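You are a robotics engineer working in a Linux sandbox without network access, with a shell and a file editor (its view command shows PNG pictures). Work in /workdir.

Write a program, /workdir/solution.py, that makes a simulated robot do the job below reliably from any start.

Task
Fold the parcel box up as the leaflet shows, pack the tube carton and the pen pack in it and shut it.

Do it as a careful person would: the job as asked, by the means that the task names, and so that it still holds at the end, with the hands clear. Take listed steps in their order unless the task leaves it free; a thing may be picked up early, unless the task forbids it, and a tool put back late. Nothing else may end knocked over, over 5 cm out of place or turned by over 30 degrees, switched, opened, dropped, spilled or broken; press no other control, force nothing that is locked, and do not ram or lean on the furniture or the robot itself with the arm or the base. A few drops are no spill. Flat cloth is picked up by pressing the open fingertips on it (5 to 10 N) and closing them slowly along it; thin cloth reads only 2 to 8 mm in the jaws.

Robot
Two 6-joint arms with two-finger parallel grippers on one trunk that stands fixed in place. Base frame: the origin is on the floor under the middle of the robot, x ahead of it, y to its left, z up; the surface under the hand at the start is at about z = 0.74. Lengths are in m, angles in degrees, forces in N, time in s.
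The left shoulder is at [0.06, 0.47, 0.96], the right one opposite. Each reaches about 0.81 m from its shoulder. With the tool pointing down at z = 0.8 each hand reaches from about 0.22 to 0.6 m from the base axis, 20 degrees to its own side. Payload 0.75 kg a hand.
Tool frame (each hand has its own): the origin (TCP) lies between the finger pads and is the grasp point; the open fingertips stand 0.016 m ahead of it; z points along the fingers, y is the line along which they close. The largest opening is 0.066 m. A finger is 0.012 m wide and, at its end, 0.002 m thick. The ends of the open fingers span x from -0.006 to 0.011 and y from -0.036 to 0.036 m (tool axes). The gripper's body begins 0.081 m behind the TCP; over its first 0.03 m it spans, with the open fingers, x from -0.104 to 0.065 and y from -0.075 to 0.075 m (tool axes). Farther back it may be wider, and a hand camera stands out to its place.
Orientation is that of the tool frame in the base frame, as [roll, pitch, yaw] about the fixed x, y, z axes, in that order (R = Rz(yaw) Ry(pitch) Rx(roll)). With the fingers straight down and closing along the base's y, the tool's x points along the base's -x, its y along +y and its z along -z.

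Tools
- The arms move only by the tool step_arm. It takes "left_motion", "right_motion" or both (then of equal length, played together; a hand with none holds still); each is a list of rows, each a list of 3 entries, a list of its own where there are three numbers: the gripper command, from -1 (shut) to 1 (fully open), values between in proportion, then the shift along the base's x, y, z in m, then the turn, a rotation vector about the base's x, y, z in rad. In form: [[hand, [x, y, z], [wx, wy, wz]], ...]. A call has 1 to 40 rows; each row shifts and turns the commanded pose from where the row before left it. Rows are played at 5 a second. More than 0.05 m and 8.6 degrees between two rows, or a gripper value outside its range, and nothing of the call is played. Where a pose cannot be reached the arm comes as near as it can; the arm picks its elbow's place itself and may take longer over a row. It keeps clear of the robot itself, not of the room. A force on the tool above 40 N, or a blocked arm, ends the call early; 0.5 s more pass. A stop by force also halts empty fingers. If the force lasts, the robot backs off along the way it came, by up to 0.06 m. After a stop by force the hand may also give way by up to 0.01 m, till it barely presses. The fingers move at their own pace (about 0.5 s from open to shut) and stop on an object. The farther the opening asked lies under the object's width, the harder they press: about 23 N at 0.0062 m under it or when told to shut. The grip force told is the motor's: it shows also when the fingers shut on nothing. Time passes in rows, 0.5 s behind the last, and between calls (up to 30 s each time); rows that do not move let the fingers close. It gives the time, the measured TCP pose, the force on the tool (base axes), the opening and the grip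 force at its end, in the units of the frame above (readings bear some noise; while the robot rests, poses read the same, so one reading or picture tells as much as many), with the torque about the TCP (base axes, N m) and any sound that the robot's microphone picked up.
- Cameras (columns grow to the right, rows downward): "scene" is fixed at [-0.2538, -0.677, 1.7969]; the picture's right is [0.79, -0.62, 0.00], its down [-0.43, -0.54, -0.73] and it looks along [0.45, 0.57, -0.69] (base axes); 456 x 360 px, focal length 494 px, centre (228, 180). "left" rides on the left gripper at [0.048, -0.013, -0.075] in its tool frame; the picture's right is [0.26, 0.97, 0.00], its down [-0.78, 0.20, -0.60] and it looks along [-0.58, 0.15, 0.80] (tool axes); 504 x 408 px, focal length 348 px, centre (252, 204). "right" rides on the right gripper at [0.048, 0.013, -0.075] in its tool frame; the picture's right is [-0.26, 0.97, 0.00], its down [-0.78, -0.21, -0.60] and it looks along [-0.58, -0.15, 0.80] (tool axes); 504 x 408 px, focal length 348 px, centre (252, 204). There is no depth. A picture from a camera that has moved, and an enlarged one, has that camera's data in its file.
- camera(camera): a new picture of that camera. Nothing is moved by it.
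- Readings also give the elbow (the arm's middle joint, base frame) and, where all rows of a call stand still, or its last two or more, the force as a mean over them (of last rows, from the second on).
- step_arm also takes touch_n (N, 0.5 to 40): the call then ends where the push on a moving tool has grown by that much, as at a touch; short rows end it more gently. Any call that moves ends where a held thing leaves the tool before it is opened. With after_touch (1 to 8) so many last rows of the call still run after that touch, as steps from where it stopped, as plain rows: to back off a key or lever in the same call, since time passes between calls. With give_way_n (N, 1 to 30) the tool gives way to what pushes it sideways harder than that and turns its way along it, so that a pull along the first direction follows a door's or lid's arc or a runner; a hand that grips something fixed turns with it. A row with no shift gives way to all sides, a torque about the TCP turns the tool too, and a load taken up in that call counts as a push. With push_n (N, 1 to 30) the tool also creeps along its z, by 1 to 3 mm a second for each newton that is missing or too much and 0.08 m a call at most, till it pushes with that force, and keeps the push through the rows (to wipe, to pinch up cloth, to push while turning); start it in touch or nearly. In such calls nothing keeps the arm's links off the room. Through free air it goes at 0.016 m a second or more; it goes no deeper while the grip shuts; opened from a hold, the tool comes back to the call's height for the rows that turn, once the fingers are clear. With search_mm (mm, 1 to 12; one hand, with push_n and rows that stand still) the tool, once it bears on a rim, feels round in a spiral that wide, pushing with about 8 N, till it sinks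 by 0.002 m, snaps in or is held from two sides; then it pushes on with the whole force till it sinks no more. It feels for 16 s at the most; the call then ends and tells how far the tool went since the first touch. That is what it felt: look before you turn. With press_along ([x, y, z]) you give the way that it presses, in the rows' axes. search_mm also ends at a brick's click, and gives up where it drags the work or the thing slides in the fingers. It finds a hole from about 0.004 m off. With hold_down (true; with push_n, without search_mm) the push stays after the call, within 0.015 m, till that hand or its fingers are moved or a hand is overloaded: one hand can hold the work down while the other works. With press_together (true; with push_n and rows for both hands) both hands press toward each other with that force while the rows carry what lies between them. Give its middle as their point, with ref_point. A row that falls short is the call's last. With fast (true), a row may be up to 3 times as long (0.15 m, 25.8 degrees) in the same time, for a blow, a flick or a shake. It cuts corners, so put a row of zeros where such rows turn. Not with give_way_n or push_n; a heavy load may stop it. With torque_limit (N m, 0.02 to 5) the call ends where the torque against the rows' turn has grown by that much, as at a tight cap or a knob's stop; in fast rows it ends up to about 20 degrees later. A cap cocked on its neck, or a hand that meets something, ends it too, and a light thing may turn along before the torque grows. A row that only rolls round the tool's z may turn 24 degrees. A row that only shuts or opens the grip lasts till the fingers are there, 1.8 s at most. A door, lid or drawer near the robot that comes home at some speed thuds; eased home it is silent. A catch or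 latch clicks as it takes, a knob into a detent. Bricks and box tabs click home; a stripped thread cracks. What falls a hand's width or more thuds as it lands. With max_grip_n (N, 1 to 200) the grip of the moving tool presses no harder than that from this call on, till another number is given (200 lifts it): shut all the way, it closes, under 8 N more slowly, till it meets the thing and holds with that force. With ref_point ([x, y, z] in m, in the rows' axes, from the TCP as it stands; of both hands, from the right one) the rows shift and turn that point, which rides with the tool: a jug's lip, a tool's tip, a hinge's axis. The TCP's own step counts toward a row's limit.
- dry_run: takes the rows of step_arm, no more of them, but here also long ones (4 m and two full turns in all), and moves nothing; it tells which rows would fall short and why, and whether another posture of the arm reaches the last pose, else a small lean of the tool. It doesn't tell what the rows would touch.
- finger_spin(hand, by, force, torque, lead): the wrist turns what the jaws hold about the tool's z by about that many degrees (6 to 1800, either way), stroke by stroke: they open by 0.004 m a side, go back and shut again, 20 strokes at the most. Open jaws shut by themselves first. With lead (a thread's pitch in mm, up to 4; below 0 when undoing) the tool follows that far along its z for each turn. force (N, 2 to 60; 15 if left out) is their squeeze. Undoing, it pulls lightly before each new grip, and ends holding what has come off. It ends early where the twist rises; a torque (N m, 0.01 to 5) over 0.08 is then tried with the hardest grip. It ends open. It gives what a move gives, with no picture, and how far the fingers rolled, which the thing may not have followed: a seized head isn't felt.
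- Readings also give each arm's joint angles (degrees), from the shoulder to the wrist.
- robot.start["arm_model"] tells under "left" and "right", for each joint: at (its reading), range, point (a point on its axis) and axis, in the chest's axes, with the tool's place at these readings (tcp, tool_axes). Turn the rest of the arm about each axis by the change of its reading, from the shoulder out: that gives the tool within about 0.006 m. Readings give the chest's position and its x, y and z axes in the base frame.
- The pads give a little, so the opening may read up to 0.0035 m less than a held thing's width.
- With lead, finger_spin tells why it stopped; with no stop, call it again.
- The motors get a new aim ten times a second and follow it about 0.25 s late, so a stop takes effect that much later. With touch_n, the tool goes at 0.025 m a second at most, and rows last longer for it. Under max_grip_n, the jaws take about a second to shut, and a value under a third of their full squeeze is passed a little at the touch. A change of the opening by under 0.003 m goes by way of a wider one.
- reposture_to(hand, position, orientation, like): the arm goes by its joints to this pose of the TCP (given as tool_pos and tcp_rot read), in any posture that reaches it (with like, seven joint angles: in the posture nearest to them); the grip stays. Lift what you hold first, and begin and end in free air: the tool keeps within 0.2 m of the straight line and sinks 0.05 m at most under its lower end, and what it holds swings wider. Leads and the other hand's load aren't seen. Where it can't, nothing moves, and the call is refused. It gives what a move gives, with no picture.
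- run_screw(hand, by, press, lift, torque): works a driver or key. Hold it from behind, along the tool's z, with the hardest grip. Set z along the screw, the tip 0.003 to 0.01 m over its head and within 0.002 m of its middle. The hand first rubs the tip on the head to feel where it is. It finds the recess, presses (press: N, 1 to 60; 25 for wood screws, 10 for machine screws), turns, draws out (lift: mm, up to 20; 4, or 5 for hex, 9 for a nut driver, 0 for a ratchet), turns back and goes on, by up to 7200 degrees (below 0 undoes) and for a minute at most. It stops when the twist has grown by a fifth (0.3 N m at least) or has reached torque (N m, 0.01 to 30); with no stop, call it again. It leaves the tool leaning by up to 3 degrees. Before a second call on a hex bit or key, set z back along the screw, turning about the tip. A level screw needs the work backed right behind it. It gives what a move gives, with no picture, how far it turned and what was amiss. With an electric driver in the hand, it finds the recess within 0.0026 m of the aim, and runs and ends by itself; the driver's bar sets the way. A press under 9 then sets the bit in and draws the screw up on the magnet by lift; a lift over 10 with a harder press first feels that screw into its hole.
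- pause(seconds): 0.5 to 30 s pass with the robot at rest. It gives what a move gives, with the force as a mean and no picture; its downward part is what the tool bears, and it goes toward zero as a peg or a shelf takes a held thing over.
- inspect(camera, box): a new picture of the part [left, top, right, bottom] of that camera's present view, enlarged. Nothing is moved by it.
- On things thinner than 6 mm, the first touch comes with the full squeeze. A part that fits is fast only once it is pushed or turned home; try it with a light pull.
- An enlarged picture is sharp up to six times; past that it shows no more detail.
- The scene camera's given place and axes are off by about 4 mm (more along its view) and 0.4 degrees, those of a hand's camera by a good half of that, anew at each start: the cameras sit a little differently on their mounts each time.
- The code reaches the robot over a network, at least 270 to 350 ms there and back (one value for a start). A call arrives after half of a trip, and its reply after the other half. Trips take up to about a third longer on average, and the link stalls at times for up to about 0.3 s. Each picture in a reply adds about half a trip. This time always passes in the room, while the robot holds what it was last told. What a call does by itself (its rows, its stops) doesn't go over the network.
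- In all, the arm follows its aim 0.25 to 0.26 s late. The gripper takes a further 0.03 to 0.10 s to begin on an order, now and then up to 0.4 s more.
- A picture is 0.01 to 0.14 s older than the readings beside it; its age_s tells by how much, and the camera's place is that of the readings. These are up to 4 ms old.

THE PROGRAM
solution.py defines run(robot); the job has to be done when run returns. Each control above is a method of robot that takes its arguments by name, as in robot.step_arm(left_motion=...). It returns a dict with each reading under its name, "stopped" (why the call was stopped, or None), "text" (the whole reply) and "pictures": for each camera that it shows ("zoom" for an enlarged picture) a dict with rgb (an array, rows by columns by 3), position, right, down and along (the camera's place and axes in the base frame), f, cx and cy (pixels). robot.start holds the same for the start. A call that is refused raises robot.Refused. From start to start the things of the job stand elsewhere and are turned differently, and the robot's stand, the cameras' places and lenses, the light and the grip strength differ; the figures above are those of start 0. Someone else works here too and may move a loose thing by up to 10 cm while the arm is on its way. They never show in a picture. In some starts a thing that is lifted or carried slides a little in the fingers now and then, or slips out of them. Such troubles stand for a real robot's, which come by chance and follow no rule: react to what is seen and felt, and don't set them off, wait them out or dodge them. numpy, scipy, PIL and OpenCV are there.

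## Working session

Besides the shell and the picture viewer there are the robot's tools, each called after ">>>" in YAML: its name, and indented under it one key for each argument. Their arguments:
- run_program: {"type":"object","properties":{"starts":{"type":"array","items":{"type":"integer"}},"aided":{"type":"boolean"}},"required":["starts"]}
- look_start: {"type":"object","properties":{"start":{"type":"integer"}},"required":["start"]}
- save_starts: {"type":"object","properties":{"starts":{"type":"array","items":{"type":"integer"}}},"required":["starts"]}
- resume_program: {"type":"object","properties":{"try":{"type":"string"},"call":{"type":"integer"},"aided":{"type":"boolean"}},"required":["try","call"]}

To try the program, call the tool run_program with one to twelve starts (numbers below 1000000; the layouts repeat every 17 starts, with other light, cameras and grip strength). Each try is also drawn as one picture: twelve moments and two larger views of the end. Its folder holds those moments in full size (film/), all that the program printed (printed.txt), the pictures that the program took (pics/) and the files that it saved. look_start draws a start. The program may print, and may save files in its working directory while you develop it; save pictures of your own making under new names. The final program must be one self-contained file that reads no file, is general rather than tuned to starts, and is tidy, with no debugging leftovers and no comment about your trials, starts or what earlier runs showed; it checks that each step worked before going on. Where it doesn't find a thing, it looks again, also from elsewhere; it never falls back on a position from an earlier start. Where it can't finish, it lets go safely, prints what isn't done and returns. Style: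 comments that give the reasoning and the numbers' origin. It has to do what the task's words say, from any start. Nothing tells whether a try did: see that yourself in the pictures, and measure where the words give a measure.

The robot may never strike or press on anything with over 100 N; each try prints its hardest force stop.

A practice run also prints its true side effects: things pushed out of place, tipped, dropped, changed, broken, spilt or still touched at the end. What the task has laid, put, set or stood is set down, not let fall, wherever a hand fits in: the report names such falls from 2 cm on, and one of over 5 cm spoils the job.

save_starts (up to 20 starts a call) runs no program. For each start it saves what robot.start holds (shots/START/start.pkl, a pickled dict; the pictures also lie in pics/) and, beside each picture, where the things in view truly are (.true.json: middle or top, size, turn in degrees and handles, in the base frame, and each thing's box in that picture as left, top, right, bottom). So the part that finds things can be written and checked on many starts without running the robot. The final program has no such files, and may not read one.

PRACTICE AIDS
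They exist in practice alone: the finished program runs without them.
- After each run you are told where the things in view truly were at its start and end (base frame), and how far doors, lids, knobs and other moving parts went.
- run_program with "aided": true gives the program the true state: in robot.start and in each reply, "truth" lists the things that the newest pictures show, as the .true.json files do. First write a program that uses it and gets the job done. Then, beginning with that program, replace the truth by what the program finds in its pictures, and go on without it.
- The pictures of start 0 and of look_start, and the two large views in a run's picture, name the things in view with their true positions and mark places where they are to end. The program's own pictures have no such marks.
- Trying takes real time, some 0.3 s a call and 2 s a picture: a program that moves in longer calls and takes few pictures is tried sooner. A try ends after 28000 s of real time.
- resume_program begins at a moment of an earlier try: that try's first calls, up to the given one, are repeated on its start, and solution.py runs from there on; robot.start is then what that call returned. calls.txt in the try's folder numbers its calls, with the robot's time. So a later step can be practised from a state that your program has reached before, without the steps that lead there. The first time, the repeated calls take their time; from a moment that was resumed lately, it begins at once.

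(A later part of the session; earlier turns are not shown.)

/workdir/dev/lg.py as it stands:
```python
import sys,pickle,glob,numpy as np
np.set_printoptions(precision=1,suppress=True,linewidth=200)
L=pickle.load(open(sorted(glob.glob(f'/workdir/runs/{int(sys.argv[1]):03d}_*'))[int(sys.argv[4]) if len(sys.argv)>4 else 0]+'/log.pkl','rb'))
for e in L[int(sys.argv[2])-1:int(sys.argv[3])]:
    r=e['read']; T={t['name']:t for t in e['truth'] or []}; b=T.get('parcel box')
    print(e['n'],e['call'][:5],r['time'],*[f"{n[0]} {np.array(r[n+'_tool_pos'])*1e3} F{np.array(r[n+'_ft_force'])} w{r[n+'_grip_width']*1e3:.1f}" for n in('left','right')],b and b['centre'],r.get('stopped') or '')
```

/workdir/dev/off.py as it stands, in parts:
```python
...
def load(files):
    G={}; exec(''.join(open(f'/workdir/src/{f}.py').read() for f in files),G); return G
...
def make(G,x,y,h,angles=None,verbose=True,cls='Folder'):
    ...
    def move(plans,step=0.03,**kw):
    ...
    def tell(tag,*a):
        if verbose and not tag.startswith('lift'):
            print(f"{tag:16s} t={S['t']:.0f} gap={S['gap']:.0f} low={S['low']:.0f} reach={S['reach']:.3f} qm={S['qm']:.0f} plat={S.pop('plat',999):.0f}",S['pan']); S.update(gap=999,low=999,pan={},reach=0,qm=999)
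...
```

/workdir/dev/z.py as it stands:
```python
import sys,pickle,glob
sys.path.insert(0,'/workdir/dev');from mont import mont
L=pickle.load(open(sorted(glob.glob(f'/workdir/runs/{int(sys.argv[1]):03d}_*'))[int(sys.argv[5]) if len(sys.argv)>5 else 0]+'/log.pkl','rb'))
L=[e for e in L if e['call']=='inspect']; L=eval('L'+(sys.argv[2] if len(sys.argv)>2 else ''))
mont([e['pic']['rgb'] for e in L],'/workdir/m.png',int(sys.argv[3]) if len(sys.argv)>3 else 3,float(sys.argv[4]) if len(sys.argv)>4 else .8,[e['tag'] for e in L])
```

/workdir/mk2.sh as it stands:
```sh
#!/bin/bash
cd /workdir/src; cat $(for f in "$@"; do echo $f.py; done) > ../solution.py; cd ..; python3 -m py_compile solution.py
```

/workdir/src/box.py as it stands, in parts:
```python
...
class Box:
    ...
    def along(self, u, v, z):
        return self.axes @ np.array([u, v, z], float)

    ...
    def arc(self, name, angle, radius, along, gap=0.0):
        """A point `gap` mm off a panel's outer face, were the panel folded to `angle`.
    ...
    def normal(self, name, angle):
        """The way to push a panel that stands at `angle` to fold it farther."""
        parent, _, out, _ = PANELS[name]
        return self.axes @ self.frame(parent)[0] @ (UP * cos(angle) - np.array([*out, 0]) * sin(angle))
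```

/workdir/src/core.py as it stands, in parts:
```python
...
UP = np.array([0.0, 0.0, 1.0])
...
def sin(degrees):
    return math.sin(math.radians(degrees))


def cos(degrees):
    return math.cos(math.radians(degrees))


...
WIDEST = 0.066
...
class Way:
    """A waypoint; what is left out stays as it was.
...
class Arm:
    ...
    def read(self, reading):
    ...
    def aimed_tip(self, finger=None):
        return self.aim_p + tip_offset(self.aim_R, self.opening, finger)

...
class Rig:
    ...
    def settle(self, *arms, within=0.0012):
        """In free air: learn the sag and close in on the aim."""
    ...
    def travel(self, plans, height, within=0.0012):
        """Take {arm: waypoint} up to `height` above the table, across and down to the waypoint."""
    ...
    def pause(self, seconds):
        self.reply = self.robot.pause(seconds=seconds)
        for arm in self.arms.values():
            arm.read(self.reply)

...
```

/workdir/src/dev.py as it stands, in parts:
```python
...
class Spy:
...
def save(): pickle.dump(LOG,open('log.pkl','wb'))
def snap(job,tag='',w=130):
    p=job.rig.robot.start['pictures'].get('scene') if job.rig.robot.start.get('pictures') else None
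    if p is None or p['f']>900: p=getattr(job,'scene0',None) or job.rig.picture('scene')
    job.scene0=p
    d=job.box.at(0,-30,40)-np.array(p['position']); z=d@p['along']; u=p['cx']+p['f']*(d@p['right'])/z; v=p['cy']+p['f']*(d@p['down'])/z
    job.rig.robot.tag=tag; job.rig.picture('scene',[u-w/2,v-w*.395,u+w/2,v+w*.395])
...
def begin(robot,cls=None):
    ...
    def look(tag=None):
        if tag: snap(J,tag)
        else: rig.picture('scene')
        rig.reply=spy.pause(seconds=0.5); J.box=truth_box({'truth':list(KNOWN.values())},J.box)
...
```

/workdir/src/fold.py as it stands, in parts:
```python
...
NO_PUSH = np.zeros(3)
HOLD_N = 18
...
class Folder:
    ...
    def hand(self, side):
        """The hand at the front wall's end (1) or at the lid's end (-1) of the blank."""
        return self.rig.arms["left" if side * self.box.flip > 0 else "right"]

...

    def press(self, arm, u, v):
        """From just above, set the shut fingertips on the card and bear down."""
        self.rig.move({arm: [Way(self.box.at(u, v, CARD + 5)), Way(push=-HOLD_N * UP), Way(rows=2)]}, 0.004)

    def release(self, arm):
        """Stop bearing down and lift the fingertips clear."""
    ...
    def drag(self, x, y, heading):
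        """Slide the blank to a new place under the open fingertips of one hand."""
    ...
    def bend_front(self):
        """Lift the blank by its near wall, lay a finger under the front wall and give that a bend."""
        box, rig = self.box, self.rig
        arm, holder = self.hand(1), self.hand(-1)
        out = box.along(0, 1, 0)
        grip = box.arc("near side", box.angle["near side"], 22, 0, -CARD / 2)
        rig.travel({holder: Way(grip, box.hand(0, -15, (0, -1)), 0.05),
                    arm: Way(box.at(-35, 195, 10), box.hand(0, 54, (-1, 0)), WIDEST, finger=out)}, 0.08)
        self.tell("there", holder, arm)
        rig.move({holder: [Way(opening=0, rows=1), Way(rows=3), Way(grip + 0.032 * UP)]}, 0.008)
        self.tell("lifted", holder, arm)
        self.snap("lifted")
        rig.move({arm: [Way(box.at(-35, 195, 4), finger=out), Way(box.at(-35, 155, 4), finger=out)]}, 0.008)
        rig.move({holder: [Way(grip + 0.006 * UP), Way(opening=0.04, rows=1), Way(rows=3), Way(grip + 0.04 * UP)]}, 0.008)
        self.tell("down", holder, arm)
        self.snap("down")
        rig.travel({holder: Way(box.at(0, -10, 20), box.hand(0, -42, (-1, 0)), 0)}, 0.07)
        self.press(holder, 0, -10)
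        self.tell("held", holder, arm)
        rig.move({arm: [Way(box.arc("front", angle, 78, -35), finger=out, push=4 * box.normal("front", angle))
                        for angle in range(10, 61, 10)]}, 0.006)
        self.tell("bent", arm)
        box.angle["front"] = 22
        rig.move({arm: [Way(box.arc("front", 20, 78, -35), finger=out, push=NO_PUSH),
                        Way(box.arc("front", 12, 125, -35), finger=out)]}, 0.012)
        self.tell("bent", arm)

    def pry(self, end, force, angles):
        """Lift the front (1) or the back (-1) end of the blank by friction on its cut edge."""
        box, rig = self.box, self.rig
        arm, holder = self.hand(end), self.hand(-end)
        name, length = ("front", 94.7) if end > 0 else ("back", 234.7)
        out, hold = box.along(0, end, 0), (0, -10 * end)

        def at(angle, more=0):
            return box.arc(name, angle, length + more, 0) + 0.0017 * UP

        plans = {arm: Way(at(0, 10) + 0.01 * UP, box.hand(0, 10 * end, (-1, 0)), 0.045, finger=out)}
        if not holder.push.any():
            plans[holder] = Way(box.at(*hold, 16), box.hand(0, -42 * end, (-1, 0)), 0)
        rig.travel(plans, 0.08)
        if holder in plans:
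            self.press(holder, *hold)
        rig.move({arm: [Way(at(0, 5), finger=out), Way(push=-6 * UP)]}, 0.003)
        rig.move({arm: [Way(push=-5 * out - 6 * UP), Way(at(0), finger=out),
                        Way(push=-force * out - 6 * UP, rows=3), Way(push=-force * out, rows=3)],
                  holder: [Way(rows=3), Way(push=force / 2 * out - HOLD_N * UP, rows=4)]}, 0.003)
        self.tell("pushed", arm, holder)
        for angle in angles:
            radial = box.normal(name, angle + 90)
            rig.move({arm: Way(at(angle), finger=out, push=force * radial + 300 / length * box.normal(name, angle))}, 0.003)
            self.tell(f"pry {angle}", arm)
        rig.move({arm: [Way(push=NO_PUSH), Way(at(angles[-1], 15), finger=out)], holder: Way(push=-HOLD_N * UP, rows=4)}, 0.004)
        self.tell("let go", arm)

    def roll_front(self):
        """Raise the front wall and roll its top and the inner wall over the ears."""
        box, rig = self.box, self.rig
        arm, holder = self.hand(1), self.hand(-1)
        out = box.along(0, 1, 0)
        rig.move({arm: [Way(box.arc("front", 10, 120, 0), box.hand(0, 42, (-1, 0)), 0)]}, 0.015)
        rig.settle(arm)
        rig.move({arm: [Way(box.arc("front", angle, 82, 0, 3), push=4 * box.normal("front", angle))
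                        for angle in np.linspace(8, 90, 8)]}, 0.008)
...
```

>>> resume_program:
  try: "032_start1"
  call: 134
  aided: true

```text
start 1: the program crashed; ended at 439 s after 32 calls; force stops 1, the hardest at 41 N; side effects: post box inner is still touched; post box back is still touched; picture: runs/036_start1/film.png
truly, at the start (base frame, m): parcel box middle [0.424, 0.027, 0.741], turned 172.0 degrees; tube carton middle [0.349, 0.321, 0.749], turned -64.0 degrees; parcel box inside top [0.424, 0.025, 0.743], turned 172.0 degrees; pen pack middle [0.441, -0.358, 0.749], turned 44.0 degrees; parcel box right front ear middle [0.326, 0.148, 0.741], turned to -0.0 degrees (shut 90.0, open 0.0); parcel box inner wall middle [0.445, 0.181, 0.741], turned to 0.0 degrees (shut 90.0, open 0.0); parcel box wall top middle [0.442, 0.156, 0.741], turned to -0.0 degrees (shut 90.0, open 0.0); parcel box front wall middle [0.438, 0.13, 0.741], turned to -0.0 degrees (shut 90.0, open 0.0); parcel box right lid wing middle [0.294, -0.164, 0.741], turned to 0.0 degrees (shut 90.0, open 0.0); parcel box lid middle [0.398, -0.175, 0.741], turned to 0.0 degrees (shut 90.0, open 0.0); parcel box back wall middle [0.411, -0.077, 0.741], turned to -0.0 degrees (shut 90.0, open 0.0); parcel box left front ear middle [0.552, 0.117, 0.741], turned to -0.0 degrees (shut 90.0, open 0.0); parcel box lid flap middle [0.385, -0.269, 0.741], turned to 0.0 degrees (shut 90.0, open 0.0); parcel box left lid wing middle [0.501, -0.191, 0.741], turned to 0.0 degrees (shut 90.0, open 0.0); parcel box left side middle [0.538, 0.012, 0.741], turned to 0.0 degrees (shut 90.0, open 0.0); parcel box left back ear middle [0.524, -0.091, 0.741], turned to 0.0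 degrees (shut 90.0, open 0.0)
truly, at the end (base frame, m): parcel box middle [0.365, 0.109, 0.741], turned 180.0 degrees; tube carton middle [0.401, 0.518, 0.749], turned 1.0 degrees; parcel box inside top [0.365, 0.107, 0.743], turned 180.0 degrees; pen pack middle [0.441, -0.358, 0.749], turned 44.0 degrees; parcel box back wall middle [0.364, 0.005, 0.741], turned to -0.0 degrees (shut 90.0, open 0.0); parcel box inner wall middle [0.365, 0.154, 0.791], turned to 9.3 degrees (shut 90.0, open 0.0); parcel box wall top middle [0.365, 0.179, 0.787], turned to 62.2 degrees (shut 90.0, open 0.0); parcel box front wall middle [0.365, 0.187, 0.764], turned to 100.2 degrees (shut 90.0, open 0.0); parcel box left back ear middle [0.438, 0.025, 0.77], turned to 76.4 degrees (shut 90.0, open 0.0); parcel box right back ear middle [0.291, 0.032, 0.77], turned to 91.2 degrees (shut 90.0, open 0.0); parcel box lid middle [0.364, -0.094, 0.742], turned to 0.1 degrees (shut 90.0, open 0.0); parcel box right front ear middle [0.283, 0.164, 0.768], turned to 144.7 degrees (shut 90.0, open 0.0); parcel box left front ear middle [0.446, 0.164, 0.768], turned to 144.8 degrees (shut 90.0, open 0.0); parcel box right side middle [0.267, 0.109, 0.763], turned to 74.6 degrees (shut 90.0, open 0.0); parcel box left side middle [0.462, 0.109, 0.763], turned to 74.6 degrees (shut 90.0, open 0.0); parcel box left lid wing middle [0.468, -0.098, 0.742], turned to 0.3 degrees (shut 90.0, open 0.0)
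truly, parts that move: parcel box right front ear turns from 90 (shut) to 0 (open) degrees: -0 at the start, -0 to 150.4 on the way, 144.7 at the end; parcel box inner wall turns from 90 (shut) to 0 (open) degrees: 0 at the start, 0 to 12.5 on the way, 9.3 at the end; parcel box wall top turns from 90 (shut) to 0 (open) degrees: -0 at the start, -0 to 62.4 on the way, 62.2 at the end; parcel box front wall turns from 90 (shut) to 0 (open) degrees: -0 at the start, -0 to 102.5 on the way, 100.2 at the end; parcel box right lid wing turns from 90 (shut) to 0 (open) degrees: 0 at the start, 0 to 0.1 on the way, 0.1 at the end; parcel box lid turns from 90 (shut) to 0 (open) degrees: 0 at the start, -0.1 to 1.1 on the way, 0.1 at the end; parcel box back wall turns from 90 (shut) to 0 (open) degrees: -0 at the start, -0.4 to 1.2 on the way, -0 at the end; parcel box left front ear turns from 90 (shut) to 0 (open) degrees: -0 at the start, -0 to 150.1 on the way, 144.8 at the end
6 there FS=66 FFE=81 FBE=77 NS=66 NFE=92 NBE=91 @0.364,0.112,-270 r [-99.8   1.3  22.3] F[ 2.5  6.1 -1.1] w49.7 l [-31.9 174.7  39.4] F[-0.5  0.3 -2.6] w66.1
7 lifted FS=66 FFE=81 FBE=76 NS=81 NFE=92 NBE=91 @0.361,0.110,-270 r [-95.6   2.   53.7] F[ 0.9  1.1 -2.1] w1.8 l [-28.3 176.6  39.9] F[-0.6  0.3 -1.8] w66.1
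11 down FS=66 FFE=81 FBE=76 NS=75 NFE=nan NBE=nan @0.363,0.110,90 r [-97.2   2.5  62.5] F[ 0.7  3.8 -1. ] w39.6 l [-30.5 141.1  29.7] F[-3.3  4.4  6.9] w65.3
17 held FW=5 WT=2 IW=2 FS=66 FFE=81 FBE=76 NS=nan NFE=92 NBE=nan @0.363,0.108,90 r [ 0.9 -6.6  5.8] F[-3.7 -4.8 25.2] w0.0 l [-30.  141.8  29.6] F[-1.8  3.6  5. ] w65.7
18 bent FW=54 WT=7 IW=6 FS=66 FFE=81 FBE=76 NS=nan NFE=92 NBE=nan @0.363,0.108,90 l [-31.9 103.6  96.2] F[-0.8  3.6 -2.6] w66.0
19 bent FW=24 FS=66 FFE=81 FBE=76 NS=nan NFE=92 NBE=nan @0.363,0.109,90 l [-35.1 184.1  54.3] F[ 1.2 -1.  -1.3] w66.0
21 look FW=24 FS=66 FFE=81 FBE=76 NS=75 NFE=92 NBE=91 @0.363,0.109,90
25 front up FW=85 WT=6 IW=5 FS=66 FFE=88 FBE=76 NS=75 NFE=92 NBE=91 @0.364,0.109,90 l [ 0.3 84.4 82.5] F[-1.7  3.3  1.6] w0.0
26 roll 90 FW=102 WT=54 IW=12 FS=72 FFE=142 FBE=76 NS=71 NFE=144 NBE=91 @0.364,0.109,90 l [-2.2 43.3 55.2] F[-11.4   9.3  29.7] w0.0
31 moved FW=101 WT=62 IW=11 FS=75 FFE=150 FBE=76 NS=75 NFE=150 NBE=91 @0.364,0.109,90 l [-1.8 43.3 52.7] F[-5.5  4.5 24.5] w0.0
Traceback (most recent call last):
  File "solution.py", line 763, in run
    J.bend_front(); J.look(); J.tell('look'); J.roll_front()
                                              ~~~~~~~~~~~~^^
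  File "solution.py", line 680, in roll_front
    rig.move({arm: [claw(90, 3, 0), claw(90, 3, 0.056), Way(rows=2), claw(90, 24, 0.056), claw(90, 24, None)]}, 0.004)
    ~~~~~~~~^^^^^^^^^^^^^^^^^^^^^^^^^^^^^^^^^^^^^^^^^^^^^^^^^^^^^^^^^^^^^^^^^^^^^^^^^^^^^^^^^^^^^^^^^^^^^^^^^^^^^^^^^^
  File "solution.py", line 264, in move
    raise Trouble(self.reply["stopped"] or short[0])
<run_path>.Trouble: stopped in row 5 (right hand): the force on the tool passed its limit at 41 N (the readings are from after the stop); the commanded pose is now the measured one
```

```bash
cd /workdir
python3 - <<'E'
s=open('src/fold.py').read()
a=s.index('        rig.travel({holder: Way(box.at(0, -10, 20), box.hand(0, -42, (-1, 0)), 0)}, 0.07)\n        self.press(holder, 0, -10)\n        self.tell("held"'); b=s.index("    def pry(self")
s=s[:a]+'''
    def hold(self, holder, u, v, lean=-42):
        """Set the holding hand down at (u, v), or move it there."""
        box, rig = self.box, self.rig
        if holder.push.any():
            rig.move({holder: [Way(push=NO_PUSH), Way(holder.aimed_tip() - 0.02 * holder.aim_R[:, 2]),
                               Way(box.at(u, v, 18), box.hand(0, lean, (-1, 0)))]}, 0.015)
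            rig.settle(holder, within=0.002)
        else:
            rig.travel({holder: Way(box.at(u, v, 18), box.hand(0, lean, (-1, 0)), 0)}, 0.08, within=0.002)
        self.press(holder, u, v)

    def curl_front(self):
        """With the front wall on the table, crease its top and the inner wall into a hook."""
        box, rig = self.box, self.rig
        arm, holder = self.hand(1), self.hand(-1)
        out = box.along(0, 1, 0)

        def at(roll, radius=36, u=0):
            return box.arc("top", roll, radius, u, np.interp(roll, [0, 90, 180], [1, 4, 7]))

        self.hold(holder, 0, 113)
        self.tell("held", holder, arm)
        rig.move({arm: [Way(at(roll, 36, -35), finger=out, push=8 * box.normal("top", roll)) for roll in range(15, 76, 15)]}, 0.004)
        self.tell("roll 75", arm)
        rig.move({arm: [Way(at(30, 36, -35), finger=out, push=NO_PUSH), Way(at(20, 85, -35), finger=out),
                        Way(at(15, 70), box.hand(0, 42, (-1, 0)), 0)]}, 0.012)
        rig.settle(arm, within=0.002)
        self.tell("rest", arm)
        rig.move({arm: [Way(at(15))] + [Way(at(roll), push=8 * box.normal("top", roll)) for roll in np.linspace(40, 110, 6)] + [Way(rows=3)]}, 0.005)
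        self.tell("roll 110", arm, holder)
        rig.move({arm: [Way(at(roll), push=NO_PUSH) for roll in (80, 45)]}, 0.01)
        self.tell("rest", arm)
        self.hold(holder, 0, 10)
        for part in ((70, 90, 110, 130), (145, 160), (172,)):
            rig.move({arm: [Way(at(roll), box.hand(0, 50 - roll / 7, (-1, 0)), push=8 * box.normal("top", roll)) for roll in part]}, 0.005)
            self.tell(f"roll {part[-1]}", arm)
        self.snap("hem")
        rig.pause(5)
        rig.move({arm: [Way(at(roll), push=NO_PUSH) for roll in (160, 130, 100, 70)]
                       + [Way(box.at(0, 150, 6), box.hand(0, 46, (-1, 0)))]}, 0.012)
        self.tell("rest", arm)
        self.snap("hook")

    def raise_front(self):
        box, rig = self.box, self.rig
        arm, holder = self.hand(1), self.hand(-1)
        out = box.along(0, 1, 0)
        rig.move({arm: [Way(box.at(0, 140, 3), push=-2 * UP), Way(box.at(0, 126, 3), push=-8 * out - 2 * UP)]}, 0.004)
        self.tell("under", arm)
        for part in ((10, 20, 30), (45, 60), (75, 90)):
            rig.move({arm: [Way(box.arc("front", angle, 40, 0, 1), push=7 * box.normal("front", angle) - 2 * out) for angle in part]}, 0.004)
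            self.tell(f"front {part[-1]}", arm)
        self.snap("front up")
        rig.pause(5)
        rig.move({arm: [Way(box.arc("front", angle, 40, 0, 1), push=NO_PUSH) for angle in (70, 35)]
                       + [Way(box.arc("front", 25, 75, 0))]}, 0.01)
        self.tell("rest", arm)

    def lock_front(self):
        box, rig = self.box, self.rig
        arm, holder = self.hand(1), self.hand(-1)
        out = box.along(0, 1, 0)
        self.hold(holder, 0, -35, -45)
        rig.move({arm: [Way(box.arc("front", 25, 75, 0), box.hand(0, 45, (-1, 0)), WIDEST, finger=out), Way(rows=2),
                        Way(box.arc("front", 30, 36, 0), finger=out)]}, 0.01)
        rig.move({arm: [Way(box.arc("front", angle, 36, 0), box.hand(0, 65 - angle / 2, (-1, 0)), finger=out,
                            push=(angle - 40) / 7 * box.normal("front", angle)) for angle in (50, 60, 70, 80, 90)]}, 0.004)
        self.tell("front up", arm)
        box.angle["front"], box.angle["top"] = 90, 90

        def claw(roll, lean, squeeze):
            point = box.arc("inner", roll - 90, 33, 0)
            width = ((box.at(0, 82.6, 0) - point) @ out) / cos(lean)
            outer = point + width * box.along(0, cos(lean), -sin(lean))
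            down = 8 * max(cos(roll - 90), 0) * min(1, (roll - 95) / 40)
            return Way(outer, box.hand(0, lean, (-1, 0)), width - squeeze, -down * UP - 5 * out, finger=out)

        for roll, lean, squeeze in ((95, 16, 0), (110, 8, 0), (125, 0, 0.001), (140, -4, 0.002), (155, -6, 0.003), (168, -6, 0.004), (180, -6, 0.004)):
            rig.move({arm: claw(roll, lean, squeeze)}, 0.003)
            self.tell(f"roll {roll}", arm)
        self.snap("roll 180")
        rig.move({arm: [Way(opening=0, rows=1), Way(rows=5)]})
        self.tell("pinched", arm)
        box.angle["inner"] = 90
        rig.move({arm: [Way(opening=0.03, push=NO_PUSH), Way(rows=2), Way(box.at(0, 78, 70))]}, 0.01)
        self.tell("let go", arm)
        self.snap("let go")

'''+s[b:s.index("    def roll_front(self):")]
open('src/fold.py','w').write(s)
E
cat > src/x1.py <<'E'
def run(robot):
    J=begin(robot); rig=J.rig
    try:
        J.look(); J.box.angle.update({'near side':75,'far side':66,'near back ear':91,'far back ear':76,'front':0,'top':0,'inner':0})
        J.curl_front(); J.raise_front(); J.lock_front()
    finally: save()
E
cat > dev/t.py <<'E'
import sys;sys.path.insert(0,'dev')
from off import *
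G=load(['core','box','fold'])
J=make(G,.361,.112,90,{'near side':75,'far side':75,'near front ear':85,'far front ear':85,'near back ear':85,'far back ear':85})
J.bend_front(); J.curl_front(); J.raise_front(); J.lock_front()
E
python3 dev/t.py | cut -c1-200; ./mk2.sh core box fold dev x1; sed -n 143,148p runs/036_start1/calls.txt
```

```text
there            t=7 gap=119 low=27 reach=0.568 qm=12 plat=18 {}
down             t=15 gap=92 low=21 reach=0.567 qm=12 plat=18 {'R near side': (0, 0)}
143 384.4 s inspect
144 386.6 s step_arm
145 390.3 s step_arm
146 390.7 s inspect
147 396.0 s step_arm
148 397.5 s step_armTraceback (most recent call last):
  File "/workdir/dev/t.py", line 5, in <module>
    J.bend_front(); J.curl_front(); J.raise_front(); J.lock_front()
                    ~~~~~~~~~~~~^^
  File "<string>", line 632, in curl_front
  File "<string>", line 620, in hold
  File "<string>", line 293, in travel
  File "<string>", line 221, in swing
Trouble: the right hand cannot reach [0.361 0.214 0.832]
```

```bash
cd /workdir && cat > src/x1.py <<'E'
def run(robot):
    J=begin(robot); rig=J.rig
    try:
        J.look(); J.box.angle.update({'near side':66,'far side':66,'near back ear':91,'far back ear':76})
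        J.drag(.362,.04,math.pi/2); J.look(); J.tell('dragged')
        J.bend_front(); J.look(); J.box.angle.update({'front':0,'top':0,'inner':0}); J.curl_front(); J.raise_front(); J.lock_front()
    finally: save()
E
sed -i 's/make(G,.361,.112/make(G,.362,.05/' dev/t.py; python3 dev/t.py | cut -c1-200; ./mk2.sh core box fold dev x1
```

```text
there            t=6 gap=119 low=27 reach=0.512 qm=23 plat=18 {}
down             t=15 gap=92 low=21 reach=0.510 qm=23 plat=18 {'R near side': (0, 0)}
held             t=24 gap=19 low=21 reach=0.577 qm=2 plat=51 {}
roll 75          t=28 gap=12 low=22 reach=0.296 qm=37 plat=81 {}
rest             t=31 gap=20 low=24 reach=0.316 qm=39 plat=81 {}
roll 110         t=37 gap=13 low=24 reach=0.341 qm=37 plat=116 {}
rest             t=39 gap=21 low=24 reach=0.337 qm=39 plat=116 {}
roll 130         t=48 gap=42 low=24 reach=0.577 qm=2 plat=116 {}
roll 160         t=50 gap=64 low=24 reach=0.377 qm=39 plat=116 {}
roll 172         t=51 gap=56 low=24 reach=0.383 qm=38 plat=116 {}
rest             t=59 gap=58 low=15 reach=0.382 qm=34 plat=116 {}
under            t=61 gap=113 low=12 reach=0.339 qm=33 plat=116 {}
front 30         t=64 gap=105 low=13 reach=0.341 qm=33 plat=116 {}
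front 60         t=66 gap=94 low=24 reach=0.344 qm=36 plat=116 {}
front 90         t=68 gap=78 low=24 reach=0.353 qm=38 plat=116 {}
rest             t=76 gap=82 low=24 reach=0.351 qm=36 plat=116 {}
front up         t=87 gap=61 low=18 reach=0.493 qm=18 plat=116 {}
roll 95          t=88 gap=63 low=18 reach=0.425 qm=38 plat=116 {'L front': (0, 0), 'L top': (4, 8), 'L inner': (0, 0)}
roll 110         t=89 gap=46 low=18 reach=0.446 qm=35 plat=116 {'L front': (0, 0), 'L top': (4, 12), 'L inner': (0, 4)}
roll 125         t=91 gap=34 low=18 reach=0.467 qm=31 plat=116 {'L front': (0, 0), 'L top': (2, 16), 'L inner': (0, 12)}
roll 140         t=92 gap=30 low=18 reach=0.475 qm=29 plat=116 {'L front': (0, 0), 'L top': (1, 24), 'L inner': (0, 24)}
roll 155         t=93 gap=29 low=18 reach=0.478 qm=28 plat=116 {'L front': (0, 0), 'L top': (1, 28), 'L inner': (0, 32)}
roll 168         t=94 gap=31 low=18 reach=0.476 qm=28 plat=116 {'L front': (0, 0), 'L top': (1, 32), 'L inner': (0, 32)}
roll 180         t=95 gap=36 low=18 reach=0.472 qm=29 plat=116 {'L front': (0, 0), 'L top': (1, 32), 'L inner': (0, 32)}
pinched          t=97 gap=36 low=18 reach=0.472 qm=29 plat=116 {'L front': (0, 0), 'L top': (0, 32), 'L inner': (0, 32)}
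let go           t=100 gap=36 low=18 reach=0.478 qm=29 plat=116 {'L front': (4, 8), 'L top': (5, 32), 'L inner': (1, 0)}
```

```bash
cd /workdir && sed -i 's/J.drag(.362,.04/J.drag(.362,.02/' src/x1.py; ./mk2.sh core box fold dev x1; python3 -c "
import pickle
s=pickle.load(open('shots/1/start.pkl','rb')); print([j['range'] for j in s['arm_model']['right']['joints']] if 'joints' in s['arm_model']['right'] else s['arm_model']['right'])" | cut -c1-600
```

```text
{'at': [51.02, 11.44, 0.0, 79.07, 0.05, 90.36, 50.71], 'range': [[-175.0, 175.0], [-104.0, 70.0], [0.0, 0.0], [2.0, 178.0], [-175.0, 175.0], [-105.0, 126.0], [-175.0, 175.0]], 'point': [[0.06, -0.47, -0.0481], [0.06, -0.47, 0.0], [0.06, -0.47, 0.0], [0.1341, -0.3784, 0.2822], [0.2599, -0.2229, 0.2805], [0.3228, -0.1452, 0.2796], [0.3217, -0.1463, 0.1748]], 'axis': [[0.0, 0.0, 1.0], [-0.7774, 0.629, 0.0], [0.0, 0.0, 0.0], [-0.7774, 0.629, 0.0], [0.629, 0.7774, -0.0089], [-0.7774, 0.629, 0.0009], [-0.0103, -0.0113, -0.9999]], 'slides': [False, False, False, False, False, False, False], 'tcp': [0
```

>>> resume_program:
  try: "032_start1"
  call: 134
  aided: true

```text
start 1: the program crashed; ended at 462 s after 40 calls; force stops 1, the hardest at 40 N; side effects: post box is still touched; post box front is still touched; post box roll is still touched; picture: runs/037_start1/film.png
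truly, at the start (base frame, m): parcel box middle [0.424, 0.027, 0.741], turned 172.0 degrees; tube carton middle [0.349, 0.321, 0.749], turned -64.0 degrees; parcel box inside top [0.424, 0.025, 0.743], turned 172.0 degrees; pen pack middle [0.441, -0.358, 0.749], turned 44.0 degrees; parcel box right front ear middle [0.326, 0.148, 0.741], turned to -0.0 degrees (shut 90.0, open 0.0); parcel box inner wall middle [0.445, 0.181, 0.741], turned to 0.0 degrees (shut 90.0, open 0.0); parcel box wall top middle [0.442, 0.156, 0.741], turned to -0.0 degrees (shut 90.0, open 0.0); parcel box front wall middle [0.438, 0.13, 0.741], turned to -0.0 degrees (shut 90.0, open 0.0); parcel box right lid wing middle [0.294, -0.164, 0.741], turned to 0.0 degrees (shut 90.0, open 0.0); parcel box lid middle [0.398, -0.175, 0.741], turned to 0.0 degrees (shut 90.0, open 0.0); parcel box back wall middle [0.411, -0.077, 0.741], turned to -0.0 degrees (shut 90.0, open 0.0); parcel box left front ear middle [0.552, 0.117, 0.741], turned to -0.0 degrees (shut 90.0, open 0.0); parcel box lid flap middle [0.385, -0.269, 0.741], turned to 0.0 degrees (shut 90.0, open 0.0); parcel box left lid wing middle [0.501, -0.191, 0.741], turned to 0.0 degrees (shut 90.0, open 0.0); parcel box left side middle [0.538, 0.012, 0.741], turned to 0.0 degrees (shut 90.0, open 0.0); parcel box left back ear middle [0.524, -0.091, 0.741], turned to 0.0 degrees (shut 90.0, open 0.0)
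truly, at the end (base frame, m): parcel box middle [0.365, 0.039, 0.741], turned -179.0 degrees; tube carton middle [0.401, 0.518, 0.749], turned 1.0 degrees; parcel box inside top [0.365, 0.037, 0.743], turned -179.0 degrees; pen pack middle [0.441, -0.358, 0.749], turned 44.0 degrees; parcel box wall top middle [0.362, 0.165, 0.746], turned to 91.8 degrees (shut 90.0, open 0.0); parcel box inner wall middle [0.362, 0.161, 0.771], turned to 7.5 degrees (shut 90.0, open 0.0); parcel box front wall middle [0.363, 0.143, 0.742], turned to 1.3 degrees (shut 90.0, open 0.0); parcel box right front ear middle [0.293, 0.114, 0.771], turned to 92.3 degrees (shut 90.0, open 0.0); parcel box left side middle [0.466, 0.041, 0.762], turned to 65.6 degrees (shut 90.0, open 0.0); parcel box left front ear middle [0.438, 0.123, 0.774], turned to 81.0 degrees (shut 90.0, open 0.0); parcel box right side middle [0.267, 0.037, 0.763], turned to 73.5 degrees (shut 90.0, open 0.0); parcel box back wall middle [0.368, -0.065, 0.742], turned to 0.0 degrees (shut 90.0, open 0.0); parcel box right back ear middle [0.294, -0.04, 0.77], turned to 90.7 degrees (shut 90.0, open 0.0); parcel box left back ear middle [0.445, -0.043, 0.772], turned to 76.0 degrees (shut 90.0, open 0.0); parcel box lid middle [0.37, -0.164, 0.742], turned to -0.1 degrees (shut 90.0, open 0.0); parcel box left lid wing middle [0.474, -0.165, 0.742], turned to 0.3 degrees (shut 90.0, open 0.0)
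truly, parts that move: parcel box right front ear turns from 90 (shut) to 0 (open) degrees: -0 at the start, -0 to 108.1 on the way, 92.3 at the end; parcel box inner wall turns from 90 (shut) to 0 (open) degrees: 0 at the start, 0 to 19.7 on the way, 7.5 at the end; parcel box wall top turns from 90 (shut) to 0 (open) degrees: -0 at the start, -0 to 156.8 on the way, 91.8 at the end; parcel box front wall turns from 90 (shut) to 0 (open) degrees: -0 at the start, -0.1 to 2.9 on the way, 1.3 at the end; parcel box right lid wing turns from 90 (shut) to 0 (open) degrees: 0 at the start, 0 to 0 on the way, 0 at the end; parcel box lid turns from 90 (shut) to 0 (open) degrees: 0 at the start, -0.1 to 1.3 on the way, -0.1 at the end; parcel box back wall turns from 90 (shut) to 0 (open) degrees: -0 at the start, -0.4 to 1.2 on the way, 0 at the end; parcel box left front ear turns from 90 (shut) to 0 (open) degrees: -0 at the start, -0 to 105.2 on the way, 81 at the end
7.2] F[ 0.3  0.3 -0.4] w65.8
19 down FW=3 WT=2 IW=2 FS=66 FFE=80 FBE=76 NS=75 NFE=92 NBE=91 @0.364,0.043,-269 r [-95.6  -1.2  61.7] F[ 0.2 -0.  -1.8] w39.9 l [-27.1 131.3  32.1] F[-1.5 -0.2  1.1] w65.8
25 held WT=12 IW=10 FS=66 FFE=80 FBE=76 NS=nan NFE=nan NBE=91 @0.366,0.043,-269 r [ -1.1 115.7   6. ] F[-3.7 -3.9 27.5] w0.0 l [-27.8 131.3  31.5] F[-0.8 -0.1 -0.9] w65.9
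26 roll 75 WT=68 IW=12 FS=66 FFE=80 FBE=76 NS=nan NFE=nan NBE=91 @0.366,0.043,-269 l [-34.5 115.9  65.1] F[-1.5  4.  -2.9] w65.9
27 rest WT=33 FS=66 FFE=80 FBE=76 NS=nan NFE=nan NBE=91 @0.366,0.043,-269 l [  0.  194.3  18.1] F[-1.4  0.9  1.2] w0.0
28 roll 110 WT=102 IW=9 FS=66 FFE=80 FBE=76 NS=nan NFE=nan NBE=91 @0.366,0.043,-269 l [ -3.3 116.8  36.7] F[-0.8  3.3  2.6] w0.0 r [ -1.1 115.7   6.1] F[-2.1 -1.1 26.7] w0.0
29 rest WT=52 FS=66 FFE=80 FBE=76 NS=nan NFE=nan NBE=91 @0.366,0.043,-269 l [ -2.9 155.   23.2] F[ 0.3 -0.   1. ] w0.0
33 roll 130 WT=118 IW=8 FS=66 FFE=80 FBE=76 NS=nan NFE=nan NBE=91 @0.365,0.039,-269 l [ -3.7 110.1  30.3] F[-0.9  5.   4.4] w0.0
34 roll 160 WT=155 IW=8 FS=66 FFE=97 FBE=76 NS=nan NFE=nan NBE=91 @0.365,0.039,-269 l [-3.9 98.7 14.3] F[-2.   0.5  5.2] w0.0
35 roll 172 WT=157 IW=15 FS=66 FFE=104 FBE=76 NS=nan NFE=nan NBE=91 @0.365,0.039,-269 l [-3.9 98.  10.5] F[-3.4  3.9 14.7] w0.0
38 rest WT=92 IW=8 FS=66 FFE=81 FBE=76 NS=74 NFE=92 NBE=91 @0.365,0.039,-269 l [ -0.8 154.9   5.3] F[1.3 0.2 0.6] w0.0
Traceback (most recent call last):
  File "solution.py", line 797, in run
    J.bend_front(); J.look(); J.box.angle.update({'front':0,'top':0,'inner':0}); J.curl_front(); J.raise_front(); J.lock_front()
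                                                                                                 ~~~~~~~~~~~~~^^
  File "solution.py", line 659, in raise_front
    rig.move({arm: [Way(box.at(0, 140, 3), push=-2 * UP), Way(box.at(0, 126, 3), push=-8 * out - 2 * UP)]}, 0.004)
    ~~~~~~~~^^^^^^^^^^^^^^^^^^^^^^^^^^^^^^^^^^^^^^^^^^^^^^^^^^^^^^^^^^^^^^^^^^^^^^^^^^^^^^^^^^^^^^^^^^^^^^^^^^^^^^
  File "solution.py", line 264, in move
    raise Trouble(self.reply["stopped"] or short[0])
<run_path>.Trouble: stopped in row 7 (right hand): the force on the tool passed its limit at 40 N (the readings are from after the stop); the commanded pose is now the measured one
```

```bash
cd /workdir && python3 dev/lg.py 37 29 40; head -c 1200 runs/037_start1/printed.txt; sed -n 160,168p runs/037_start1/calls.txt;  python3 dev/z.py 37 "[-2:]" 2 1
```

```text
29 step_ 435.5 l [364.8 208.9 776.6] F[0.3 0.  1. ] w0.0 r [368.4 144.1 756.3] F[-1.6 -1.1 27.3] w0.0 [0.366, 0.043, 0.742] 
30 step_ 439.1 l [364.2 209.2 776. ] F[ 0.8 -0.1  0.5] w0.0 r [369.5  40.8 766.7] F[ 3.3  3.4 -2.1] w0.0 [0.365, 0.039, 0.742] 
31 step_ 440.3 l [364.  209.3 775.8] F[-0.5 -0.6  0.6] w0.0 r [369.5  40.1 768.9] F[ 2.4  3.8 -2.6] w0.0 [0.365, 0.039, 0.742] 
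32 step_ 443.2 l [363.9 209.8 775.6] F[-1.1  0.9  1.2] w0.0 r [368.6  40.6 757.5] F[-2.5 -3.  20.4] w0.0 [0.365, 0.039, 0.741] 
33 step_ 446.5 l [362.2 157.1 785.1] F[-1.   5.   4.4] w0.0 r [368.7  40.6 757.4] F[-3.3 -4.5 23.5] w0.0 [0.365, 0.039, 0.741] 
34 step_ 448.1 l [361.7 144.7 769.4] F[-2.   0.5  5.2] w0.0 r [368.7  40.7 757.4] F[-3.2 -3.8 23.2] w0.0 [0.365, 0.039, 0.741] 
35 step_ 449.4 l [361.6 143.6 765.7] F[-3.5  3.8 14.7] w0.0 r [368.8  40.7 757.4] F[-3.6 -4.  21.7] w0.0 [0.365, 0.039, 0.741] 
36 inspe 449.4 l [361.6 143.6 765.7] F[-3.5  3.8 14.7] w0.0 r [368.8  40.7 757.4] F[-3.6 -4.  21.7] w0.0 [0.365, 0.039, 0.741] 
37 pause 455.7 l [361.8 143.2 764.3] F[-3.4  3.1  9.7] w0.0 r [368.9  40.7 757.3] F[-4.4 -5.8 24.2] w0.0 [0.365, 0.039, 0.741] 
38 step_ 458.9 l [366.5 205.9 757.8] F[1.3 0.2 0.6] w0.0 r [368.9  40.8 757.4] F[-4.3 -5.3 24.6] w0.0 [0.365, 0.039, 0.741] 
39 inspe 458.9 l [366.5 205.9 757.8] F[1.3 0.2 0.6] w0.0 r [368.9  40.8 757.4] F[-4.3 -5.3 24.6] w0.0 [0.365, 0.039, 0.741] 
40 step_ 461.9 l [364.5 177.8 755.3] F[-1.3  0.9  4.4] w0.0 r [369.1  41.1 757.7] F[-1.2 -1.7  2.5] w0.0 [0.365, 0.039, 0.741] stopped in row 7 (right hand): the force on the tool passed its limit at 40 N (the readings are from after the stop); the commanded pose is now the measured one
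6 on FS=66 FFE=81 FBE=77 NS=66 NFE=92 NBE=91 @0.364,0.112,-270 l [-1.6 40.5  4.8] F[ 0.9  0.4 15.3] w59.6
7 dragged FS=66 FFE=80 FBE=76 NS=66 NFE=92 NBE=91 @0.370,0.039,-269 l [-2.  25.1  5.4] F[-0.9  4.2 14.4] w59.0
10 dragged FS=66 FFE=80 FBE=76 NS=66 NFE=92 NBE=91 @0.370,0.039,-269
14 there FS=66 FFE=80 FBE=76 NS=66 NFE=92 NBE=91 @0.370,0.039,-269 r [-100.9   -0.1   22.4] F[ 1.7  3.4 -1.8] w49.5 l [-34.2 174.9  37. ] F[ 0.1 -0.6 -1.9] w65.8
15 lifted FS=66 FFE=80 FBE=76 NS=81 NFE=92 NBE=91 @0.363,0.041,-269 r [-94.6  -1.   54.7] F[ 0.8  0.7 -2.9] w2.0 l [-27.2 172.7  37.2] F[ 0.3  0.3 -0.4] w65.8
19 down FW=3 WT=2 IW=2 FS=66 FFE=80 FBE=76 NS=75 NFE=92 NBE=91 @0.364,0.043,-269 r [-95.6  -1.2  61.7] F[ 0.2 -0.  -1.8] w39.9 l [-27.1 131.3  32.1] F[-1.5 -0.2  1.1] w65.8
25 held WT=12 IW=10 FS=66 FFE=80 FBE=76 NS=nan NFE=nan NBE=91 @0.366,0.043,-269 r [ -1.1 115.7   6. ] F[-3.7 -3.9 27.5] w0.0 l [-27.8 131.3  31.5] F[-0.8 -0.1 -0.9] w65.9
26 roll 75 WT=68 IW=12 FS=66 FFE=80 FBE=76 NS=nan NFE=nan NBE=91 @0.366,0.043,-269 l [-34.5 115.9  65.1] F[-1.5  4.  -2.9] w65.9
27 rest WT=33 FS=66 FFE=80 FBE=76 NS=nan NFE=nan NBE=91 @0.366,0.043,-269 l [  0.  194.3  18.1] F[-1.4  0.9  1.2] w0.0
2160 424.7 s step_arm
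161 428.2 s step_arm
162 433.6 s step_arm
163 435.5 s step_arm
164 439.1 s step_arm
165 440.3 s step_arm
166 443.2 s step_arm
167 446.5 s step_arm
168 448.1 s step_arm
```

View /workdir/m.png

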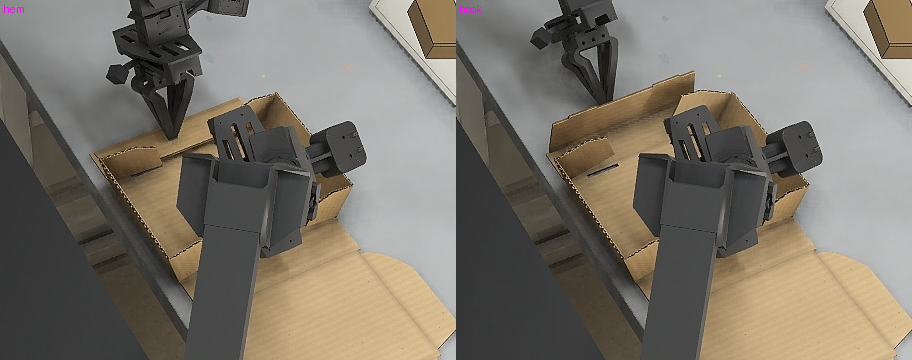

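```bash
cd /workdir
python3 - <<'E'
s=open('src/fold.py').read()
a=s.index('        self.hold(holder, 0, 10)\n'); b=s.index("    def lock_front(self")
s=s[:a]+"\n"+s[b:]
s=s.replace('''    def press(self, arm, u, v):''','''    def press(self, arm, u, v, force=HOLD_N):''').replace("Way(push=-HOLD_N * UP), Way(rows=2)]}, 0.004)\n\n    def release","Way(push=-force * UP), Way(rows=2)]}, 0.004)\n\n    def release")
s=s.replace("def hold(self, holder, u, v, lean=-42):","def hold(self, holder, u, v, lean=-42, force=13):")
s=s.replace("Way(holder.aimed_tip() - 0.02 * holder.aim_R[:, 2]),","Way(holder.aimed_tip() + 0.012 * UP),")
s=s.replace("        self.press(holder, u, v)\n\n    def curl","        self.press(holder, u, v, force)\n\n    def curl")
a=s.index("    def lock_front(self"); b=s.index("    def pry(self")
s=s[:a]+'''    def lock_front(self):
        box, rig = self.box, self.rig
        arm, holder = self.hand(1), self.hand(-1)
        out = box.along(0, 1, 0)
        self.hold(holder, 0, -5)
        rig.move({arm: [Way(box.at(0, 175, 25)), Way(box.at(0, 160, 9), box.hand(0, 52, (-1, 0)), WIDEST, finger=out)]}, 0.01)
        rig.settle(arm)
        rig.move({arm: [Way(box.at(0, 140, 2), finger=out, push=-2 * UP), Way(box.at(0, 130, 2), finger=out, push=-6 * out - 2 * UP)]}, 0.004)
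        self.tell("under", arm, holder)
        for part in ((8, 16, 24), (36, 48), (60, 70)):
            rig.move({arm: [Way(box.arc("front", angle, np.interp(angle, [0, 40], [47, 36]), 0), box.hand(0, min(52, 65 - angle / 2), (-1, 0)),
                                finger=out, push=6 * box.normal("front", angle) + np.interp(angle, [0, 40], [6, 0]) * box.normal("front", angle + 90))
                            for angle in part]}, 0.004)
            self.tell(f"front {part[-1]}", arm, holder)
        box.angle["top"] = 90

        def claw(front, roll, lean, squeeze):
            box.angle["front"] = front
            point, across = box.arc("inner", roll - 90, 33, 0), box.along(0, cos(lean), -sin(lean))
            normal = box.normal("front", front)
            width = ((box.arc("front", front, 0, 0) - point) @ normal) / (across @ normal)
            down = 7 * max(cos(roll - 90), 0) * min(1, (roll - 60) / 50)
            return Way(point + width * across, box.hand(0, lean, (-1, 0)), width - squeeze, -down * UP - 4 * out, finger=out)

        for front, roll, lean, squeeze in ((70, 75, 34, 0), (75, 95, 26, 0), (88, 100, 14, 0), (90, 112, 8, 0), (90, 125, 3, 0.001), (90, 140, -3, 0.002),
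                                           (90, 155, -6, 0.003), (90, 168, -6, 0.004), (90, 180, -6, 0.004)):
            if roll == 140:
                rig.move({holder: [Way(push=NO_PUSH), Way(box.at(0, -10, 14)), Way(box.at(0, -80, 70))]}, 0.015)
            rig.move({arm: claw(front, roll, lean, squeeze)}, 0.003)
            self.tell(f"roll {roll}", arm, holder)
            if roll in (100, 140):
                self.snap(f"roll {roll}")
        self.snap("roll 180")
        rig.move({arm: [Way(opening=0, rows=1), Way(rows=5)]})
        self.tell("pinched", arm)
        box.angle["inner"] = 90
        rig.move({arm: [Way(opening=0.03, push=NO_PUSH), Way(rows=2), Way(box.at(0, 78, 70))]}, 0.01)
        self.tell("let go", arm)
        self.snap("let go")

'''+s[b:]
open('src/fold.py','w').write(s)
E
cat > src/x1.py <<'E'
def run(robot):
    J=begin(robot); rig=J.rig
    try:
        J.look(); J.box.angle.update({'near side':75,'far side':66,'near back ear':91,'far back ear':76})
        h=J.hand(-1); h.push=-1e-3*UP
        J.lock_front()
    finally: save()
E
sed -i 's/ J.raise_front();//' dev/t.py; python3 dev/t.py | cut -c1-200 | tail -16; ./mk2.sh core box fold dev x1
```

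```text
rest             t=38 gap=21 low=24 reach=0.337 qm=39 plat=116 {}
under            t=49 gap=39 low=21 reach=0.577 qm=2 plat=116 {}
front 24         t=51 gap=95 low=23 reach=0.341 qm=35 plat=116 {}
front 48         t=53 gap=75 low=24 reach=0.361 qm=38 plat=116 {}
front 70         t=55 gap=51 low=24 reach=0.390 qm=41 plat=116 {}
roll 75          t=56 gap=59 low=24 reach=0.385 qm=42 plat=116 {'L front': (0, 0), 'L top': (1, 0), 'L inner': (5, 0)}
roll 95          t=58 gap=63 low=24 reach=0.394 qm=41 plat=116 {'L front': (0, 0), 'L top': (3, 8), 'L inner': (0, 0)}
roll 100         t=59 gap=28 low=24 reach=0.430 qm=37 plat=116 {'L front': (0, 0), 'L inner': (0, 4), 'L top': (4, 12)}
roll 112         t=61 gap=11 low=24 reach=0.446 qm=35 plat=116 {'L front': (0, 0), 'L top': (4, 16), 'L inner': (0, 12)}
roll 125         t=62 gap=4 low=24 reach=0.458 qm=33 plat=116 {'L front': (0, 0), 'L top': (4, 20), 'L inner': (0, 16)}
roll 140         t=66 gap=4 low=24 reach=0.481 qm=20 plat=116 {'L front': (0, 0), 'L top': (2, 24), 'L inner': (0, 24)}
roll 155         t=67 gap=71 low=78 reach=0.478 qm=28 plat=117 {'L front': (0, 0), 'L top': (1, 28), 'L inner': (0, 32)}
roll 168         t=69 gap=73 low=76 reach=0.476 qm=28 plat=116 {'L front': (0, 0), 'L top': (1, 32), 'L inner': (0, 32)}
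roll 180         t=70 gap=77 low=75 reach=0.472 qm=29 plat=116 {'L front': (0, 0), 'L top': (1, 32), 'L inner': (0, 32)}
pinched          t=72 gap=77 low=75 reach=0.472 qm=29 plat=116 {'L front': (0, 0), 'L top': (0, 32), 'L inner': (0, 32)}
let go           t=74 gap=74 low=74 reach=0.478 qm=29 plat=116 {}
```

>>> resume_program:
  try: "037_start1"
  call: 163
  aided: true

```text
start 1: the program crashed; ended at 441 s after 3 calls; force stops 0; side effects: post box front is still touched; picture: runs/038_start1/film.png
truly, at the start (base frame, m): parcel box middle [0.424, 0.027, 0.741], turned 172.0 degrees; tube carton middle [0.349, 0.321, 0.749], turned -64.0 degrees; parcel box inside top [0.424, 0.025, 0.743], turned 172.0 degrees; pen pack middle [0.441, -0.358, 0.749], turned 44.0 degrees; parcel box right front ear middle [0.326, 0.148, 0.741], turned to -0.0 degrees (shut 90.0, open 0.0); parcel box inner wall middle [0.445, 0.181, 0.741], turned to 0.0 degrees (shut 90.0, open 0.0); parcel box wall top middle [0.442, 0.156, 0.741], turned to -0.0 degrees (shut 90.0, open 0.0); parcel box front wall middle [0.438, 0.13, 0.741], turned to -0.0 degrees (shut 90.0, open 0.0); parcel box right lid wing middle [0.294, -0.164, 0.741], turned to 0.0 degrees (shut 90.0, open 0.0); parcel box lid middle [0.398, -0.175, 0.741], turned to 0.0 degrees (shut 90.0, open 0.0); parcel box back wall middle [0.411, -0.077, 0.741], turned to -0.0 degrees (shut 90.0, open 0.0); parcel box left front ear middle [0.552, 0.117, 0.741], turned to -0.0 degrees (shut 90.0, open 0.0); parcel box lid flap middle [0.385, -0.269, 0.741], turned to 0.0 degrees (shut 90.0, open 0.0); parcel box left lid wing middle [0.501, -0.191, 0.741], turned to 0.0 degrees (shut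 90.0, open 0.0); parcel box left side middle [0.538, 0.012, 0.741], turned to 0.0 degrees (shut 90.0, open 0.0); parcel box left back ear middle [0.524, -0.091, 0.741], turned to 0.0 degrees (shut 90.0, open 0.0)
truly, at the end (base frame, m): parcel box middle [0.357, -0.061, 0.742], turned -178.0 degrees; tube carton middle [0.401, 0.518, 0.749], turned 1.0 degrees; parcel box inside top [0.357, -0.062, 0.743], turned -178.0 degrees; pen pack middle [0.454, -0.388, 0.749], turned 42.0 degrees; parcel box front wall middle [0.354, 0.044, 0.741], turned to -0.1 degrees (shut 90.0, open 0.0); parcel box wall top middle [0.353, 0.068, 0.744], turned to 50.9 degrees (shut 90.0, open 0.0); parcel box inner wall middle [0.352, 0.084, 0.764], turned to 1.1 degrees (shut 90.0, open 0.0); parcel box left front ear middle [0.429, 0.025, 0.773], turned to 80.4 degrees (shut 90.0, open 0.0); parcel box right front ear middle [0.285, 0.014, 0.771], turned to 91.6 degrees (shut 90.0, open 0.0); parcel box left side middle [0.458, -0.057, 0.762], turned to 66.1 degrees (shut 90.0, open 0.0); parcel box right side middle [0.26, -0.064, 0.763], turned to 74.7 degrees (shut 90.0, open 0.0); parcel box right back ear middle [0.287, -0.141, 0.77], turned to 90.6 degrees (shut 90.0, open 0.0); parcel box left back ear middle [0.438, -0.142, 0.772], turned to 75.9 degrees (shut 90.0, open 0.0); parcel box back wall middle [0.361, -0.165, 0.742], turned to -0.1 degrees (shut 90.0, open 0.0); parcel box lid middle [0.365, -0.264, 0.742], turned to 0.0 degrees (shut 90.0, open 0.0); parcel box left lid wing middle [0.469, -0.263, 0.742], turned to 0.3 degrees (shut 90.0, open 0.0)
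truly, parts that move: parcel box right front ear turns from 90 (shut) to 0 (open) degrees: -0 at the start, -0 to 92.3 on the way, 91.6 at the end; parcel box inner wall turns from 90 (shut) to 0 (open) degrees: 0 at the start, 0 to 12.3 on the way, 1.1 at the end; parcel box wall top turns from 90 (shut) to 0 (open) degrees: -0 at the start, -0 to 102.4 on the way, 50.9 at the end; parcel box front wall turns from 90 (shut) to 0 (open) degrees: -0 at the start, -0.1 to 2.9 on the way, -0.1 at the end; parcel box right lid wing turns from 90 (shut) to 0 (open) degrees: 0 at the start, 0 to 0.1 on the way, 0.1 at the end; parcel box lid turns from 90 (shut) to 0 (open) degrees: 0 at the start, 0 to 1.3 on the way, 0 at the end; parcel box back wall turns from 90 (shut) to 0 (open) degrees: -0 at the start, -0.4 to 1.2 on the way, -0.1 at the end; parcel box left front ear turns from 90 (shut) to 0 (open) degrees: -0 at the start, -0 to 80.9 on the way, 80.4 at the end
Traceback (most recent call last):
  File "solution.py", line 782, in run
    J.lock_front()
    ~~~~~~~~~~~~^^
  File "solution.py", line 649, in lock_front
    self.hold(holder, 0, -5)
    ~~~~~~~~~^^^^^^^^^^^^^^^
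  File "solution.py", line 618, in hold
    rig.settle(holder, within=0.002)
    ~~~~~~~~~~^^^^^^^^^^^^^^^^^^^^^^
  File "solution.py", line 271, in settle
    raise Trouble(f"the {arm.name} hand met something on its way")
<run_path>.Trouble: the right hand met something on its way
```

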